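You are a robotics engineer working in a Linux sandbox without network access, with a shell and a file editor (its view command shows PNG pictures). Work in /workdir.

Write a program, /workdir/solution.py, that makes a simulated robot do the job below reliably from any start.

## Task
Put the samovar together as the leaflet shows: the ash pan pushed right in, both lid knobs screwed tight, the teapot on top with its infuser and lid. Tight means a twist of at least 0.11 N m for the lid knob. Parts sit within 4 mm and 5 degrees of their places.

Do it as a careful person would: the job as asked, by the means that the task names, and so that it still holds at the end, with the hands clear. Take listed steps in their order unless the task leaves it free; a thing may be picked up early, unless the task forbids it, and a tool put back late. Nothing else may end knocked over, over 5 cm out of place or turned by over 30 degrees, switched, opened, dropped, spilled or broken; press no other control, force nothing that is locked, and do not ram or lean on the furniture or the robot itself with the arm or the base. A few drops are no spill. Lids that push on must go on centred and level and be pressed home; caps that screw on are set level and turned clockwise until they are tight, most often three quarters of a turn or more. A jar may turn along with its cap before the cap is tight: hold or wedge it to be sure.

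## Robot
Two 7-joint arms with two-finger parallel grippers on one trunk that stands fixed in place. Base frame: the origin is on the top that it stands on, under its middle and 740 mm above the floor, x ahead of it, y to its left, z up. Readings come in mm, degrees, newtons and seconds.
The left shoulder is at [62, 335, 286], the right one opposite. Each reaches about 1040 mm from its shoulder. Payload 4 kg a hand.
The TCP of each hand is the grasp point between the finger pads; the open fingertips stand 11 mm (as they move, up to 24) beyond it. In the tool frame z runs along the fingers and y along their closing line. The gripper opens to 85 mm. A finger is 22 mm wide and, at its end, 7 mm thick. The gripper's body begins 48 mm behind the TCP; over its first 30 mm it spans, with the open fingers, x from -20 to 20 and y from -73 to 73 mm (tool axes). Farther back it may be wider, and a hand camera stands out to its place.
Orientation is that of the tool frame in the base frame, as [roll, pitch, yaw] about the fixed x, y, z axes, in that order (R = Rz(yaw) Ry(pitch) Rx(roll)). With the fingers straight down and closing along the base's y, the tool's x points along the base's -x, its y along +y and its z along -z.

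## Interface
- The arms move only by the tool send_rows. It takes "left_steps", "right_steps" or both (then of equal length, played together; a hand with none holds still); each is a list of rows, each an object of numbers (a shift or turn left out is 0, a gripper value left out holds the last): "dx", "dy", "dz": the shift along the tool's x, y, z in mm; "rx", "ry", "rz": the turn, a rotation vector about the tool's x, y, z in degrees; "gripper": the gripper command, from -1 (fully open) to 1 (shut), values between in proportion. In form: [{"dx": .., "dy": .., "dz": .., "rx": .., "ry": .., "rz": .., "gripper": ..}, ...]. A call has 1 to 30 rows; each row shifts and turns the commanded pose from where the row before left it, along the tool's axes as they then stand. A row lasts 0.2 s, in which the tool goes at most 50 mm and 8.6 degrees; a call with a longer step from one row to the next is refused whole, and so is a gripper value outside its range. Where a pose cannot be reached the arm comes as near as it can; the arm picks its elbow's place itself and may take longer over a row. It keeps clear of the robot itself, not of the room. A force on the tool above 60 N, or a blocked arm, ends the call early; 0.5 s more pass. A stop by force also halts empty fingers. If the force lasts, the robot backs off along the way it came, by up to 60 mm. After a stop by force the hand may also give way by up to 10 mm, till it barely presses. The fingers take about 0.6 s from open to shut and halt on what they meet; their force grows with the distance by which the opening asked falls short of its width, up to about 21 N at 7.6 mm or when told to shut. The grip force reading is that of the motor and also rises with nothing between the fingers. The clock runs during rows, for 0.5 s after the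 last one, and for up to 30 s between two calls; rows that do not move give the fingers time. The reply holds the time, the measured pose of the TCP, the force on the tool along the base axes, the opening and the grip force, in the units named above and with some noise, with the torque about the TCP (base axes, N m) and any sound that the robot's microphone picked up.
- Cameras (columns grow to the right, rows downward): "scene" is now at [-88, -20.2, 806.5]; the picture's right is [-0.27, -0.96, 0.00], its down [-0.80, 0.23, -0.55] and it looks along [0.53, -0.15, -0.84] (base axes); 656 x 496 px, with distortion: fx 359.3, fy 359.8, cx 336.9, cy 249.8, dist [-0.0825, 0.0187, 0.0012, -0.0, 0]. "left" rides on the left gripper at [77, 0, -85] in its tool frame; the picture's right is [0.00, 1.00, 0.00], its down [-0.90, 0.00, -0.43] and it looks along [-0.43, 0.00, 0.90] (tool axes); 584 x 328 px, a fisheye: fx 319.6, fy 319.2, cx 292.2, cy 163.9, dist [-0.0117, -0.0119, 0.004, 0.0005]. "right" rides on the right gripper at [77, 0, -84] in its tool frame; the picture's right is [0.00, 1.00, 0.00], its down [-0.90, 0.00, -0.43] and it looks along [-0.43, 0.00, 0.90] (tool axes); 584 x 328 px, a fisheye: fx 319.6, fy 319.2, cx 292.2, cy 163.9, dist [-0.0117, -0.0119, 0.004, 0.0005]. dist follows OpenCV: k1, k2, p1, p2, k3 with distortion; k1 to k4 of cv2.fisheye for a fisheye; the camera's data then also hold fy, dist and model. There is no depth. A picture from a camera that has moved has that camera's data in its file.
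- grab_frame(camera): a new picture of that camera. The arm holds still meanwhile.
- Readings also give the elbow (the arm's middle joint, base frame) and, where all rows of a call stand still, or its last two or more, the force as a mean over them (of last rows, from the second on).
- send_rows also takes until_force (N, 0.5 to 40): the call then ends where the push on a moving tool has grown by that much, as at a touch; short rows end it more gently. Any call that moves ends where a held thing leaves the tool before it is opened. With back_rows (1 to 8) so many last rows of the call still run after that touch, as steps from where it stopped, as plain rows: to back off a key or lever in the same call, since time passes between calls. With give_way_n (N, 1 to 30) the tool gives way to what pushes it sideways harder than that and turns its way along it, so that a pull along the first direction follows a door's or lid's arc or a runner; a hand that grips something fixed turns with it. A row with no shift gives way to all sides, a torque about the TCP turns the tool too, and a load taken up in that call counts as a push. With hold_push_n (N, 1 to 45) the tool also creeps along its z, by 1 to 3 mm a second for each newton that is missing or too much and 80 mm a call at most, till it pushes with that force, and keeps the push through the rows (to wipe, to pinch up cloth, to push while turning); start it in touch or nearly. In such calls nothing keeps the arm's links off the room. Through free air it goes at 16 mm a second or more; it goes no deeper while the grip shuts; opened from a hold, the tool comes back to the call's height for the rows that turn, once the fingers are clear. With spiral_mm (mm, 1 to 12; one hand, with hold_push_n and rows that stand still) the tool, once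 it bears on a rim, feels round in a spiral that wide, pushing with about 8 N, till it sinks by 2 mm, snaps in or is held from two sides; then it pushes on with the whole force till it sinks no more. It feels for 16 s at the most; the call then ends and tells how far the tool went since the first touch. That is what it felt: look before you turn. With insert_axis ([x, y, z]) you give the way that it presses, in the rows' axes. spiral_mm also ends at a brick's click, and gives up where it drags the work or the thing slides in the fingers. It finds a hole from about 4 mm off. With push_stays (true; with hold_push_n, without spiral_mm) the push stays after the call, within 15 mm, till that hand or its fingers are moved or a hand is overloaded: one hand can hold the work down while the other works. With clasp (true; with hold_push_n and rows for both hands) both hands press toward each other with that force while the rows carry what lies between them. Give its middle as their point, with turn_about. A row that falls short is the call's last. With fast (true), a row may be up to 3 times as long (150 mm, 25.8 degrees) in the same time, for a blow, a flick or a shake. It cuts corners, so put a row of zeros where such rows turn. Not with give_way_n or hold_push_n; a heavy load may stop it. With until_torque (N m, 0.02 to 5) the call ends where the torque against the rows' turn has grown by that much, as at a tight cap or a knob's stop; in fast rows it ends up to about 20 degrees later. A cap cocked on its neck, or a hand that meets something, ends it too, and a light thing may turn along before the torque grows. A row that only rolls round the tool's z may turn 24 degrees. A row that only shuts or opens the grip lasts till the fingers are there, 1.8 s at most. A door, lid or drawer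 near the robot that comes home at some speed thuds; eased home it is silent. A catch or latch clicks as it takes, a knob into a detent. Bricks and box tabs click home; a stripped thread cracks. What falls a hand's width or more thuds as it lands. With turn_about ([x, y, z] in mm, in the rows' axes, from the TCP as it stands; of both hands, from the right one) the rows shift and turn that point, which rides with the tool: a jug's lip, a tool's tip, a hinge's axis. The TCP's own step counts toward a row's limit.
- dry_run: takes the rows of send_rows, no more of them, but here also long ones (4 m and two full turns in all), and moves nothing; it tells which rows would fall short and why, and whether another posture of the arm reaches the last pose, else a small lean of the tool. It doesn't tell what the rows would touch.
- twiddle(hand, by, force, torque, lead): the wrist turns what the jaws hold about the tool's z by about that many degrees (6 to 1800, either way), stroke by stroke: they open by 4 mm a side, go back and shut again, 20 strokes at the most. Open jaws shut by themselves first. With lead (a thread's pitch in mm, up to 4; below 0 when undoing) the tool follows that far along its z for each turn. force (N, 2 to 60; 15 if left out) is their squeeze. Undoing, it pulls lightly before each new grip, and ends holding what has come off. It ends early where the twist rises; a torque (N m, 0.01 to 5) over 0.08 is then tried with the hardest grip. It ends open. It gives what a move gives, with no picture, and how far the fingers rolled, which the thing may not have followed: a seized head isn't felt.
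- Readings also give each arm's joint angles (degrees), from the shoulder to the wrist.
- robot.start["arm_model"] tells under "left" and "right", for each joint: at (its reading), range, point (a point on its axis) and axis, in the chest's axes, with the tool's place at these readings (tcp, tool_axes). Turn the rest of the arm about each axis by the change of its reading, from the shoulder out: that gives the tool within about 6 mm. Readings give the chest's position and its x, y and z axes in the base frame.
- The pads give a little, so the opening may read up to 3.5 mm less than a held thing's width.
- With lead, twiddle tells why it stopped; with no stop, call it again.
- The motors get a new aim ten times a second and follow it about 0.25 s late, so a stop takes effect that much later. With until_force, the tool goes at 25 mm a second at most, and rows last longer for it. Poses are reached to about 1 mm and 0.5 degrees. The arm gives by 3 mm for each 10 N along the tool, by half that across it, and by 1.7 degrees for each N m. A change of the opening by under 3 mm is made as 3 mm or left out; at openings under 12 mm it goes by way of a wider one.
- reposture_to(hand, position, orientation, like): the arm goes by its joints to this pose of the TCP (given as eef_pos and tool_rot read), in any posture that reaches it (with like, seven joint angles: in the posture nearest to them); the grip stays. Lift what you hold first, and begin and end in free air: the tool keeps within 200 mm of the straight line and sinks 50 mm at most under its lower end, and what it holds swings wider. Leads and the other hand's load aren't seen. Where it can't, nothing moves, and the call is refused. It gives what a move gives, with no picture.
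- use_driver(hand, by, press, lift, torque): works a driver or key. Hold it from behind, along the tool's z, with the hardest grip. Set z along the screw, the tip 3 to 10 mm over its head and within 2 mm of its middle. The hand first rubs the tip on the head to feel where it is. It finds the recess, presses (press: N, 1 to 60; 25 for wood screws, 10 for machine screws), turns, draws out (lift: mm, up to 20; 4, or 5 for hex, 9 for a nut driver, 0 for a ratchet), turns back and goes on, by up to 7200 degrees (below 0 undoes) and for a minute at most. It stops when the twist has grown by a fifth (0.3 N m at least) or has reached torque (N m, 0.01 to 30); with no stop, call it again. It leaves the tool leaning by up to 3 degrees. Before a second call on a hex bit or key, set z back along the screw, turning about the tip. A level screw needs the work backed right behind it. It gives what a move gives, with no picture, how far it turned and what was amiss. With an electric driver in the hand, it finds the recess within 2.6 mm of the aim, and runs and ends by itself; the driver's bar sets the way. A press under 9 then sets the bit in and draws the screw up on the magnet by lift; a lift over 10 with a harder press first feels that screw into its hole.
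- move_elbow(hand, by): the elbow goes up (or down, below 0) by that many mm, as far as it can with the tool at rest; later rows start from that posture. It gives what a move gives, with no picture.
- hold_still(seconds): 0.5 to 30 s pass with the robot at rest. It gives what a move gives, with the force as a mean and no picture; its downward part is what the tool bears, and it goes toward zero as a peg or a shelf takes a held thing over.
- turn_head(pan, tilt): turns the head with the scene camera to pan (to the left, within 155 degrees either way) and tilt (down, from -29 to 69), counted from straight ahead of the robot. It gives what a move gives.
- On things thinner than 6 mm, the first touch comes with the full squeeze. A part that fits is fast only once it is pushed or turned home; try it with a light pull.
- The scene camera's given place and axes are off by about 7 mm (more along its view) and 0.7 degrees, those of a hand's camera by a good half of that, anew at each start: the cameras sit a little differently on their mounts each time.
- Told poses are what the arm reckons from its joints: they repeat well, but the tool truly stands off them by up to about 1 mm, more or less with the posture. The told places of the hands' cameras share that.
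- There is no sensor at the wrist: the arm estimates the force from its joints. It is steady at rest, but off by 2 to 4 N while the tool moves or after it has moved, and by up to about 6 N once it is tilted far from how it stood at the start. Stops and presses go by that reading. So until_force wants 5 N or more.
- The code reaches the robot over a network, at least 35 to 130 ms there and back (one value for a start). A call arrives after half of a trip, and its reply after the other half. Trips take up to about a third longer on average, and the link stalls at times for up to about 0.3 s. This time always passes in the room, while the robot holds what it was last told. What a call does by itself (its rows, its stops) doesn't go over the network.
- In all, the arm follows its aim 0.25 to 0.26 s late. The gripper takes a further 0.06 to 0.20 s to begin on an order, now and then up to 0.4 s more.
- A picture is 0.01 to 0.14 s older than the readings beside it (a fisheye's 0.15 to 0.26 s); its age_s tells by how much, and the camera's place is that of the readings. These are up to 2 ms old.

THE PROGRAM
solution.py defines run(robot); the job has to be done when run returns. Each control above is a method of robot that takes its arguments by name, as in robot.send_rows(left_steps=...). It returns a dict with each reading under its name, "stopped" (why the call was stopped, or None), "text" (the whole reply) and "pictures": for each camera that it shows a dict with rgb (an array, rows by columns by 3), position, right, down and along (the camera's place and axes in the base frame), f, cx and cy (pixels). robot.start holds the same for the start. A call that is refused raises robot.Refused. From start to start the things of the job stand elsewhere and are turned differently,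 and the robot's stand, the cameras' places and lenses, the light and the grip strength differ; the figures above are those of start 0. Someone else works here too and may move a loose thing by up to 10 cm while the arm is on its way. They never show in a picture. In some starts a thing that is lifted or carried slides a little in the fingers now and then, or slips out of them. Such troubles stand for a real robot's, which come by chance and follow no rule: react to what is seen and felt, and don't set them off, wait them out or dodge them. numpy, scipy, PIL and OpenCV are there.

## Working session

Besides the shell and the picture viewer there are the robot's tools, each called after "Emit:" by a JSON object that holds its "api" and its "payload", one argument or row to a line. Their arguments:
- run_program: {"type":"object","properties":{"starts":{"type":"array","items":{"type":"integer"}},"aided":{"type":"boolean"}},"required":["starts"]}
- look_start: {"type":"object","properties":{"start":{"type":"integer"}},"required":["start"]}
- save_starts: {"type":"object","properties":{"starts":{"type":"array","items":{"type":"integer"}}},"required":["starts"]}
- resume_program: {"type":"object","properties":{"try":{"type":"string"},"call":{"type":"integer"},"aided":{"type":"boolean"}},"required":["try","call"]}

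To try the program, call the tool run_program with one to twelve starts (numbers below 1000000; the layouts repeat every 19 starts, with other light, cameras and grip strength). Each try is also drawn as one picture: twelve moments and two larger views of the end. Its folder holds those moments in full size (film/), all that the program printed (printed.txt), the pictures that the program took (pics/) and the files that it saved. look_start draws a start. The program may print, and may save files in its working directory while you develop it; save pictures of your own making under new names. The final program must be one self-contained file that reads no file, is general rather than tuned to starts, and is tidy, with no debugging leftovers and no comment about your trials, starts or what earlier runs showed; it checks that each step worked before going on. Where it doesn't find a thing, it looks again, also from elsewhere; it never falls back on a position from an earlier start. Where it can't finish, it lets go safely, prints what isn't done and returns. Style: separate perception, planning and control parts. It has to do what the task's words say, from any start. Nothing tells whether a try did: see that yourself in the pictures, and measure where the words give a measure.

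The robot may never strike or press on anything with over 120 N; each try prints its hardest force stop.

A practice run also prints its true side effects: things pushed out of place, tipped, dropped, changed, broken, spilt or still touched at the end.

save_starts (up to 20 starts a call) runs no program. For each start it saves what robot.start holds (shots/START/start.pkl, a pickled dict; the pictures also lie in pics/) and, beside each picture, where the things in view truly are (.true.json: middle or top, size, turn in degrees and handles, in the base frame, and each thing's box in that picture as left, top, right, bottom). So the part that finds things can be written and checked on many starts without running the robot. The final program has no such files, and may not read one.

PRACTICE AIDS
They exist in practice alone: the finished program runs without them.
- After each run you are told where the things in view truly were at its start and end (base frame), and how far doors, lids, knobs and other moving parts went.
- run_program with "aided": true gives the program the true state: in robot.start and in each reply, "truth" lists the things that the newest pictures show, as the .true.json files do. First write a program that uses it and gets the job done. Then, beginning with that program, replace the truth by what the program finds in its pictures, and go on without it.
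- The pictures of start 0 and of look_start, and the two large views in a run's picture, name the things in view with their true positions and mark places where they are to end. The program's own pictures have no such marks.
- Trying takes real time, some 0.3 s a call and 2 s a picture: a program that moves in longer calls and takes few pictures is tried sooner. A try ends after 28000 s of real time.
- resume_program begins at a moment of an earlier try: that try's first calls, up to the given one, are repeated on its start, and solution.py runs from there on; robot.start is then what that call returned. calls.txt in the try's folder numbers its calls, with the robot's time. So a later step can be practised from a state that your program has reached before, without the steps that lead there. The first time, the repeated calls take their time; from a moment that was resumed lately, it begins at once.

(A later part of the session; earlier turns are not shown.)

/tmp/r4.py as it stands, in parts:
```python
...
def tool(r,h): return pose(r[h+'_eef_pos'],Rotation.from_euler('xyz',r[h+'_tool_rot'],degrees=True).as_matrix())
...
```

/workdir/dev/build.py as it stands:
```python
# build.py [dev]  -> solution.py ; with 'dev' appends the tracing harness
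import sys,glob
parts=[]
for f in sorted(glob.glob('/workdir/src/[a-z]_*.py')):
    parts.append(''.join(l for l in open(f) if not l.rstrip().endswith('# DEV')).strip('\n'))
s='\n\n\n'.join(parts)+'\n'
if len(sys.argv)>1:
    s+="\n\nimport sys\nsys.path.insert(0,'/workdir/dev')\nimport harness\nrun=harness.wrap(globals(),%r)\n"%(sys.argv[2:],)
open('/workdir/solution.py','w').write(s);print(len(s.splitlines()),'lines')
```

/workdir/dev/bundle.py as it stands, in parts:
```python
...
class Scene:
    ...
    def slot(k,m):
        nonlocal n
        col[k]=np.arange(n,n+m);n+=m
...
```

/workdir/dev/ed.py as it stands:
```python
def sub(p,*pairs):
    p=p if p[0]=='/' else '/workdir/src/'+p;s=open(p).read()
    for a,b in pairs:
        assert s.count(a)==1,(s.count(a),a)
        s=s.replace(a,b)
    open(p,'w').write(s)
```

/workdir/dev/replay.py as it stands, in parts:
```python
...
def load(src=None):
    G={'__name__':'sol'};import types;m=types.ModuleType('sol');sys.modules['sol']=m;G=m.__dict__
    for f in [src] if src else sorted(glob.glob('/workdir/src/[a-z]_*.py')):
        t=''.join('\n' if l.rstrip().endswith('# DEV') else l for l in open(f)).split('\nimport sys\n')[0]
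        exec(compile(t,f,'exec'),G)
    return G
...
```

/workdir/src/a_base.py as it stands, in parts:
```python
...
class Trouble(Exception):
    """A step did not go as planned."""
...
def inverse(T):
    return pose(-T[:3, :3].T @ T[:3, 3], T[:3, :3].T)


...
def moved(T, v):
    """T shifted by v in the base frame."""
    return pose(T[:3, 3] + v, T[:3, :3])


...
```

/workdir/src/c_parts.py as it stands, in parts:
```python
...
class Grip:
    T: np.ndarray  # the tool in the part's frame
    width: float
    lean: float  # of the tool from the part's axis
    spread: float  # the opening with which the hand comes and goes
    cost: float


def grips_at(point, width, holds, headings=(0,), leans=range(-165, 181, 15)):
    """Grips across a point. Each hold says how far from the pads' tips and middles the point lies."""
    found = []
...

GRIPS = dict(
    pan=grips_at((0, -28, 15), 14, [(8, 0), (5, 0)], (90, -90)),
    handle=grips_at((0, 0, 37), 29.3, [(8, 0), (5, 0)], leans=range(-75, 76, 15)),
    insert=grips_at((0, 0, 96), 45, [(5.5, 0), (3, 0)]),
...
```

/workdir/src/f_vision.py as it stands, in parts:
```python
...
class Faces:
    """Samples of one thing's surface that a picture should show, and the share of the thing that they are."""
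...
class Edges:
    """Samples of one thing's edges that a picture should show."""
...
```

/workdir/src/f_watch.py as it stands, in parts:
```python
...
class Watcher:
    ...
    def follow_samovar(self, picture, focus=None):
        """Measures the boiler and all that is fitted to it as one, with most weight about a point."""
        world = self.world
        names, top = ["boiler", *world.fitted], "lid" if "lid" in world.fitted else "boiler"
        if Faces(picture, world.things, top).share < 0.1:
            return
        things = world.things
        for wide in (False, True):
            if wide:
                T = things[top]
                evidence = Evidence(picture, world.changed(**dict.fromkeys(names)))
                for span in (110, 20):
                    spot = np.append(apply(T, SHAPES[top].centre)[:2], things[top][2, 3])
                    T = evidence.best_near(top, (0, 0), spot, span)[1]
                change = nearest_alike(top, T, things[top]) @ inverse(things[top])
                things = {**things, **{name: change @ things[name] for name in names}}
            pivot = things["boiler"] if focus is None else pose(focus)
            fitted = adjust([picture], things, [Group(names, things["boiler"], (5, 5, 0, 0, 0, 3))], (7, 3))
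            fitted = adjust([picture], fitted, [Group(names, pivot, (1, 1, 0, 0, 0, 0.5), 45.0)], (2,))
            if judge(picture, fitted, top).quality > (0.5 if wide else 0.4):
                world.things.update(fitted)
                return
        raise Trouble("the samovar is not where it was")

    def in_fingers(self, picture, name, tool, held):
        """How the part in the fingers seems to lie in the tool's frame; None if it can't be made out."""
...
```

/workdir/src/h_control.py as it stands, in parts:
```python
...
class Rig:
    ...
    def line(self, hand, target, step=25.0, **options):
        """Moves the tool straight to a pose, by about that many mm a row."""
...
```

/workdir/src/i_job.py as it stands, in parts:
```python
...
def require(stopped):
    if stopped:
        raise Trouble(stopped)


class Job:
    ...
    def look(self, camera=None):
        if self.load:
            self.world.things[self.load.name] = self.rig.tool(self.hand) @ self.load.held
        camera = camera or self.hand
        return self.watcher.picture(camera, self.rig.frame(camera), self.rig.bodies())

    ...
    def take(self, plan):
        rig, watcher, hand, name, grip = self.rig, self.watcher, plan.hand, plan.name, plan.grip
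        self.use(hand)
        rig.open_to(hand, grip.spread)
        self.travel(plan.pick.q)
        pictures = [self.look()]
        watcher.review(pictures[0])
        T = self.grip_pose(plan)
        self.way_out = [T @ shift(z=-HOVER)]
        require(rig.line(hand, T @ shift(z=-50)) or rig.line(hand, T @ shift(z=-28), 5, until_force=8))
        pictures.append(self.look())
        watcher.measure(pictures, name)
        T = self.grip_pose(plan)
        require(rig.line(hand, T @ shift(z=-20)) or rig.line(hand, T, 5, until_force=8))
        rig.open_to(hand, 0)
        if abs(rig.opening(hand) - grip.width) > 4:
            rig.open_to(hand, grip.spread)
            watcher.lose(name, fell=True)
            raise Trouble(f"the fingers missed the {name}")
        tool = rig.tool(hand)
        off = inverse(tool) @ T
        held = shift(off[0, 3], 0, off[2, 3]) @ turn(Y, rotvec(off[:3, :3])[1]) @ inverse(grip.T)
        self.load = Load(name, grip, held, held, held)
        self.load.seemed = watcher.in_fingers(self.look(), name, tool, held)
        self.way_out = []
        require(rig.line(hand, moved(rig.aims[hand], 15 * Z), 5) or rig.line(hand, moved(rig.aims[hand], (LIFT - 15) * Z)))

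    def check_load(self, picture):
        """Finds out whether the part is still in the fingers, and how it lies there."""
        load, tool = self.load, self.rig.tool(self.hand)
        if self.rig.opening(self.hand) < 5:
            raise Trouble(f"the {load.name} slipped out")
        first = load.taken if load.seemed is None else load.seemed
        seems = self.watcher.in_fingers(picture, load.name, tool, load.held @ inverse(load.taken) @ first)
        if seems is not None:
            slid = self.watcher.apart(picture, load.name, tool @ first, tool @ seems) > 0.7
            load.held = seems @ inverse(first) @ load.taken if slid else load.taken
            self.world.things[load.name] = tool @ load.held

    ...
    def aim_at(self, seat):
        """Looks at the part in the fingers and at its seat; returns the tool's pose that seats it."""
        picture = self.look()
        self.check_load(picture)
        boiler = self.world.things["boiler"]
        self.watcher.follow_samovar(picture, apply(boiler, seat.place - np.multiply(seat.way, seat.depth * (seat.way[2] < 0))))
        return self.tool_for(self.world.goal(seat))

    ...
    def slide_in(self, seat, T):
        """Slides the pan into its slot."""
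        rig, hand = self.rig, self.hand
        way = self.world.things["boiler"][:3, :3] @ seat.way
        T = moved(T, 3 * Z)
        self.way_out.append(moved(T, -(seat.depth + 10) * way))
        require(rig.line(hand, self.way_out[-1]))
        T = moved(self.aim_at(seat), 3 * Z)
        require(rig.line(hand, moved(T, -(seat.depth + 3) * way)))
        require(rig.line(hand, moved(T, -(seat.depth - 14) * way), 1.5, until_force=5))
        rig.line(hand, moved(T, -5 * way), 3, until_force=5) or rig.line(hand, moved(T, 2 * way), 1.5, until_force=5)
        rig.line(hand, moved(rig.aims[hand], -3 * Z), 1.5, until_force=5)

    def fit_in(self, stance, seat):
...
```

```bash
cd /workdir && cat > /tmp/e.py <<'EOF'
from ed import sub
sub('c_parts.py',
('''    cost: float


def grips_at''','''    cost: float
    blind: bool = False  # the fingers hide the part from the hand's camera


def grips_at'''),
('''GRIPS = dict(
    pan=grips_at((0, -28, 15), 14, [(8, 0), (5, 0)], (90, -90)),
''','''def pan_grips():
    grips = grips_at((0, -28, 15), 14, [(8, 0), (5, 0)], (90, -90))
    for grip in grips:
        grip.blind = grip.T[1, 0] < -0.3
        grip.cost += 20 * grip.blind
    return grips


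GRIPS = dict(
    pan=pan_grips(),
'''))
sub('f_watch.py',
('''        """Measures the boiler and all that is fitted to it as one, with most weight about a point."""
        world = self.world
        names, top = ["boiler", *world.fitted], "lid" if "lid" in world.fitted else "boiler"
        if Faces(picture, world.things, top).share < 0.1:
            return
''','''        """Measures the boiler and all that is fitted to it as one, with most weight about a point."""
        world = self.world
        names, top = ["boiler", *world.fitted], "lid" if "lid" in world.fitted else "boiler"
        if Edges(picture, world.things, top).worth.sum() < 40:
            return
'''))
sub('i_job.py',
('''        self.load.seemed = watcher.in_fingers(self.look(), name, tool, held)
''','''        self.load.seemed = None if grip.blind else watcher.in_fingers(self.look(), name, tool, held)
'''),
('''        seems = self.watcher.in_fingers(picture, load.name, tool, load.held @ inverse(load.taken) @ first)
        if seems is not None:
''','''        seems = not load.grip.blind and self.watcher.in_fingers(picture, load.name, tool, load.held @ inverse(load.taken) @ first)
        if seems is not None and seems is not False:
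'''),
('''        """Slides the pan into its slot."""
        rig, hand = self.rig, self.hand
        way = self.world.things["boiler"][:3, :3] @ seat.way
        T = moved(T, 3 * Z)
        self.way_out.append(moved(T, -(seat.depth + 10) * way))
        require(rig.line(hand, self.way_out[-1]))
        T = moved(self.aim_at(seat), 3 * Z)
        require(rig.line(hand, moved(T, -(seat.depth + 3) * way)))
        require(rig.line(hand, moved(T, -(seat.depth - 14) * way), 1.5, until_force=5))
        rig.line(hand, moved(T, -5 * way), 3, until_force=5) or rig.line(hand, moved(T, 2 * way), 1.5, until_force=5)
        rig.line(hand, moved(rig.aims[hand], -3 * Z), 1.5, until_force=5)
''','''        """Slides the pan into its slot, trying higher and lower when it bears too early."""
        rig, hand = self.rig, self.hand
        way = self.world.things["boiler"][:3, :3] @ seat.way
        self.way_out.append(moved(T, 1.5 * Z - (seat.depth + 10) * way))
        for lift in (1.5, 4.0, -0.5):
            require(rig.line(hand, self.way_out[-1], 10))
            T = self.aim_at(seat)
            require(rig.line(hand, moved(T, lift * Z - (seat.depth + 3) * way)))
            stages = [(seat.depth - 14, 1.5), (5, 3.0), (-2, 1.5)]
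            any(rig.line(hand, moved(T, lift * Z - short * way), step, until_force=5) for short, step in stages)
            if (T - rig.tool(hand))[:3, 3] @ way < seat.slack:
                rig.line(hand, moved(rig.aims[hand], -lift * Z), 1.5, until_force=5)
                return
        raise Trouble("the pan does not go in")
'''))
EOF
PYTHONPATH=dev python3 /tmp/e.py; python3 dev/build.py dev
```

```text
2164 lines
```

Emit:
{"api": "run_program", "payload": {
  "starts": [4,2],
  "aided": true
}}

```text
start 4: the program ran to its end; ended at 465 s after 319 calls; force stops 0; side effects: st ash pan is still touched; picture: runs/013_start4/film.png
truly, at the start (base frame, mm): samovar boiler middle [325.0, 202.0, 90.0], turned 46.0 degrees; ash pan middle [580.0, 89.0, 14.0], turned -125.0 degrees; tap handle middle [220.0, -15.0, 24.0], turned -149.0 degrees; charcoal insert middle [514.0, -49.0, 51.0], turned -23.0 degrees; boiler lid middle [138.0, -122.0, 16.0], turned 56.0 degrees; teapot ring middle [714.0, 192.0, 16.0], turned 125.0 degrees; enamel teapot middle [638.0, 438.0, 36.0], turned 88.0 degrees; tea infuser middle [504.0, 315.0, 26.0], turned 94.0 degrees; teapot lid middle [812.0, 306.0, 16.0], turned 21.0 degrees; lid knob middle [352.0, 1.0, 27.0], turned -95.0 degrees; lid knob middle [443.0, -16.0, 11.0], turned 41.0 degrees; small parts block middle [349.0, -13.0, 15.0], turned 45.0 degrees; samovar leaflet middle [398.0, 598.0, 133.0], turned 51.0 degrees
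truly, at the end (base frame, mm): samovar boiler middle [321.0, 207.0, 90.0], turned 47.0 degrees; ash pan middle [454.0, 148.0, 89.0], turned 52.0 degrees; tap handle middle [220.0, -15.0, 24.0], turned -149.0 degrees; charcoal insert middle [514.0, -49.0, 51.0], turned -23.0 degrees; boiler lid middle [138.0, -122.0, 16.0], turned 56.0 degrees; teapot ring middle [714.0, 192.0, 16.0], turned 125.0 degrees; enamel teapot middle [638.0, 438.0, 36.0], turned 88.0 degrees; tea infuser middle [504.0, 315.0, 26.0], turned 94.0 degrees; teapot lid middle [812.0, 306.0, 16.0], turned 21.0 degrees; lid knob middle [352.0, 1.0, 27.0], turned -95.0 degrees; lid knob middle [443.0, -16.0, 11.0], turned 41.0 degrees; small parts block middle [349.0, -13.0, 15.0], turned 45.0 degrees; samovar leaflet middle [398.0, 598.0, 133.0], turned 51.0 degrees
ht at [578.   98.6  30.1] err [ 0.3  0.1 -0.3] F [1.7 0.  0.7] op 28.1   
[279 t420 c76]   samovar moved [ 1.61  2.84 -0.48] 0.02/0.57/0.84 <boiler est-true [ 3.  -7.6 -0. ] yaw 4.4 tilt 0.0/0>
[281 t422 c76]   samovar moved [ 0.  0. -0.] 0.00/0.00/0.00 <boiler est-true [ 3.  -7.6 -0. ] yaw 4.4 tilt 0.0/0>
[283 t426 c76]     send right at [470.7 134.8  45.8] err [ 1.2 -1.  -0.3] F [ 3.4 -0.6 -0.8] op 14.0   
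[284 t427 c76]     send right at [468.2 136.9  45.6] err [ 33.  -26.4  -0.5] F [-0.5  4.  -2.3] op 14.0  stopped in row 4 (right hand): the force on the tool changed by as muc 
[286 t429 c76]   samovar moved [ 0.  0. -0.] 0.00/0.00/0.00 <boiler est-true [ 4.  -9.6 -0. ] yaw 4.4 tilt 0.0/0>
[288 t432 c76]     send right at [471.2 133.8  47.8] err [ 1.7 -2.  -0.8] F [ 0.5  1.3 -1.3] op 14.0   
[289 t434 c76]     send right at [468.3 137.4  48.6] err [ 33.1 -25.9   0. ] F [ 1.6 -0.5  0.2] op 14.0  stopped in row 4 (right hand): the force on the tool changed by as muc 
[291 t435 c77]   samovar moved [ 0.  0. -0.] 0.00/0.00/0.00 <boiler est-true [ 4.  -9.6 -0. ] yaw 4.4 tilt 0.0/0>
[293 t439 c77]     send right at [468.3 135.8  44.1] err [-1.2 -0.   0. ] F [ 1.  -0.8 -0.6] op 14.0   
[294 t440 c77]     send right at [468.2 136.5  44.4] err [ 33.  -26.8   0.3] F [ 1.4 -1.1 -0.4] op 14.0  stopped in row 4 (right hand): the force on the tool changed by as muc 
pan: the pan does not go in
[298 t444 c77]   in fingers pan [ 1.11  0.   -0.06 -0.02  0.84  0.02] px 2.49 0.34/0.85/0.81 op 14.0 <pan est-true [-1.6  0.9 -0.2] yaw 0.3 tilt 0.1/1>
[300 t449 c77]     send right at [580.5  95.7  30.1] err [0.8 0.4 4.6] F [ 1.   1.5 -0.2] op 14.0  stopped in row 10 (right hand): the force on the tool changed by as mu 
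[305 t452 c77]   measure pan [550.1 124.7  13.9] 0.72/0.71/0.91 0.95/0.71/0.91 <pan est-true [-0.9 -0.3 -0.1] yaw 0.4 tilt 0.0/0>
[306 t452 c78] TAKE pan right seat lean -15 w 14 cost 52 [ 31.  65.  -0.  36. -15.  83. -73.] [ 39.  55.  -0.  58. -15.  71. -72.]
[311 t457 c79]     send right at [586.3  89.   56.8] err [ 0.1 -0.2 -0.7] F [0.1 2.1 0.5] op 28.1   
[312 t457 c79]   measure pan [550.6 125.2  13.9] 0.96/0.66/0.89 0.72/0.61/0.90 <pan est-true [-0.4  0.2 -0.1] yaw 0.3 tilt 0.0/0>
[314 t460 c79]     send right at [580.4  95.2  29.8] err [-0.5 -0.  -0.6] F [0.4 0.1 0.8] op 28.4   
pan: the samovar is not where it was
the pan could not be fitted
Not done: pan, handle, insert, lid, knob 1, knob 2, ring, teapot, infuser, potlid
[319 t465 c80] END real 602 s

start 2: the program ran to its end; ended at 428 s after 295 calls; force stops 0; side effects: st ash pan is still touched; picture: runs/013_start2/film.png
truly, at the start (base frame, mm): samovar boiler middle [259.0, 102.0, 90.0], turned 33.0 degrees; ash pan middle [594.0, 43.0, 14.0], turned 97.0 degrees; tap handle middle [274.0, -309.0, 24.0], turned 130.0 degrees; charcoal insert middle [465.0, -7.0, 51.0], turned -38.0 degrees; boiler lid middle [108.0, -103.0, 16.0], turned 140.0 degrees; teapot ring middle [508.0, 295.0, 16.0], turned -137.0 degrees; enamel teapot middle [628.0, 424.0, 36.0], turned -148.0 degrees; tea infuser middle [664.0, 152.0, 26.0], turned -110.0 degrees; teapot lid middle [860.0, 164.0, 16.0], turned 142.0 degrees; lid knob middle [379.0, -256.0, 11.0], turned 162.0 degrees; lid knob middle [430.0, -156.0, 11.0], turned -173.0 degrees; small parts block middle [321.0, -212.0, 15.0], turned 39.0 degrees; samovar leaflet middle [379.0, 507.0, 133.0], turned 50.0 degrees
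truly, at the end (base frame, mm): samovar boiler middle [278.0, 66.0, 90.0], turned 31.0 degrees; ash pan middle [375.0, -12.0, 30.0], turned 31.0 degrees; tap handle middle [274.0, -309.0, 24.0], turned 130.0 degrees; charcoal insert middle [300.0, -74.0, 51.0], turned -53.0 degrees; boiler lid middle [108.0, -103.0, 16.0], turned 140.0 degrees; teapot ring middle [508.0, 295.0, 16.0], turned -137.0 degrees; enamel teapot middle [628.0, 424.0, 36.0], turned -148.0 degrees; tea infuser middle [664.0, 152.0, 26.0], turned -110.0 degrees; teapot lid middle [860.0, 164.0, 16.0], turned 142.0 degrees; lid knob middle [379.0, -256.0, 11.0], turned 162.0 degrees; lid knob middle [430.0, -156.0, 11.0], turned -173.0 degrees; small parts block middle [321.0, -212.0, 15.0], turned 39.0 degrees; samovar leaflet middle [379.0, 507.0, 133.0], turned 50.0 degrees
asure pan [499.8 -25.6  13.9] 1.00/0.87/0.97 1.00/0.86/0.95 <pan est-true [-0.2 -0.6 -0.1] yaw -0.2 tilt 0.0/0>
[269 t399 c76] TAKE pan right seat lean 45 w 14 cost 40 [ -2.  46.   0. 108. -65.  52. 146.] [ 10.  45.   0. 103. -48.  63. 146.]
[274 t404 c76]     send right at [498.4 -95.   46.2] err [-0.5  0.5  0.1] F [2.6 0.6 0.9] op 28.1   
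[275 t404 c77]   measure pan [499.5 -25.7  13.9] 1.00/0.80/0.98 1.00/0.83/0.95 <pan est-true [-0.5 -0.7 -0.1] yaw -0.2 tilt 0.0/0>
[277 t407 c77]     send right at [499.7 -75.4  26.4] err [0.3 0.1 0.1] F [1.6 1.6 1.6] op 28.1   
[279 t408 c77]   in fingers pan [ 0.93 -0.23 -0.26 -0.15 -0.46  0.11] px 1.10 0.97/0.84/0.97 op 14.0 <pan est-true [-0.3 -0.7 -0.1] yaw -0.1 tilt 0.1/0>
[283 t412 c77]   in fingers pan [-0.5  -0.35  1.44 -0.35  1.39 -0.15] px 0.96 0.96/0.77/0.93 op 14.0 <pan est-true [-0.  -0.2 -0.1] yaw 0.1 tilt 0.3/0>
[283 t412 c77]   samovar moved [-0.14 -2.54  0.12] 0.22/0.89/0.93 <boiler est-true [ 0.4  0.5 -0. ] yaw 0.3 tilt 0.0/0>
[285 t415 c77]   in fingers pan [-0.71 -0.34  1.44 -0.45  1.2  -0.28] px 1.09 0.96/0.77/0.94 op 14.0 <pan est-true [ 0.2 -0.4  0.3] yaw 0.2 tilt 2.0/2>
[285 t415 c77]   samovar moved [-0.27 -0.21  0.03] 0.13/0.91/0.90 <boiler est-true [ 0.3  0.1 -0. ] yaw 0.4 tilt 0.0/0>
[287 t418 c77]     send right at [398.9 -50.3  44.5] err [ 4.3 -7.5 -0.5] F [ 2.5 -0.2 -0.7] op 14.0  stopped in row 10 (right hand): the force on the tool changed by as mu 
[289 t419 c78]   in fingers pan [-1.24 -0.33  1.43 -0.58  0.78 -0.21] px 1.81 0.96/0.78/0.94 op 14.0 <pan est-true [-0.4  0.1  0. ] yaw 0.3 tilt 1.8/2>
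[289 t419 c78]   samovar moved [-0.77 -3.58  0.  ] 0.16/0.83/0.85 <boiler est-true [ 0.5 -1.3 -0. ] yaw 0.4 tilt 0.0/0>
[291 t423 c78]     send right at [399.7 -53.   47.1] err [ 4.1 -7.  -0.7] F [ 2.  -0.2 -2. ] op 14.0  stopped in row 9 (right hand): the force on the tool changed by as muc 
[293 t424 c78]   in fingers pan [-0.86 -0.29  1.46 -0.46 -0.07 -0.16] px 1.65 0.96/0.77/0.95 op 14.0 <pan est-true [ 0.4 -0.2  1.1] yaw 0.5 tilt 1.3/3>
[293 t424 c78]   samovar moved [ 0.24 -1.16 -0.14] 0.16/0.84/0.81 <boiler est-true [ 0.2 -0.1 -0. ] yaw 0.2 tilt 0.0/0>
[295 t428 c78]     send right at [401.3 -54.9  43.8] err [ 4.9 -7.5  0.9] F [2.  0.2 0.3] op 14.0  stopped in row 8 (right hand): the force on the tool changed by as muc 
pan: the pan does not go in
the pan could not be fitted
Not done: pan, handle, insert, lid, knob 1, knob 2, ring, teapot, infuser, potlid
[295 t428 c78] END real 561 s
```

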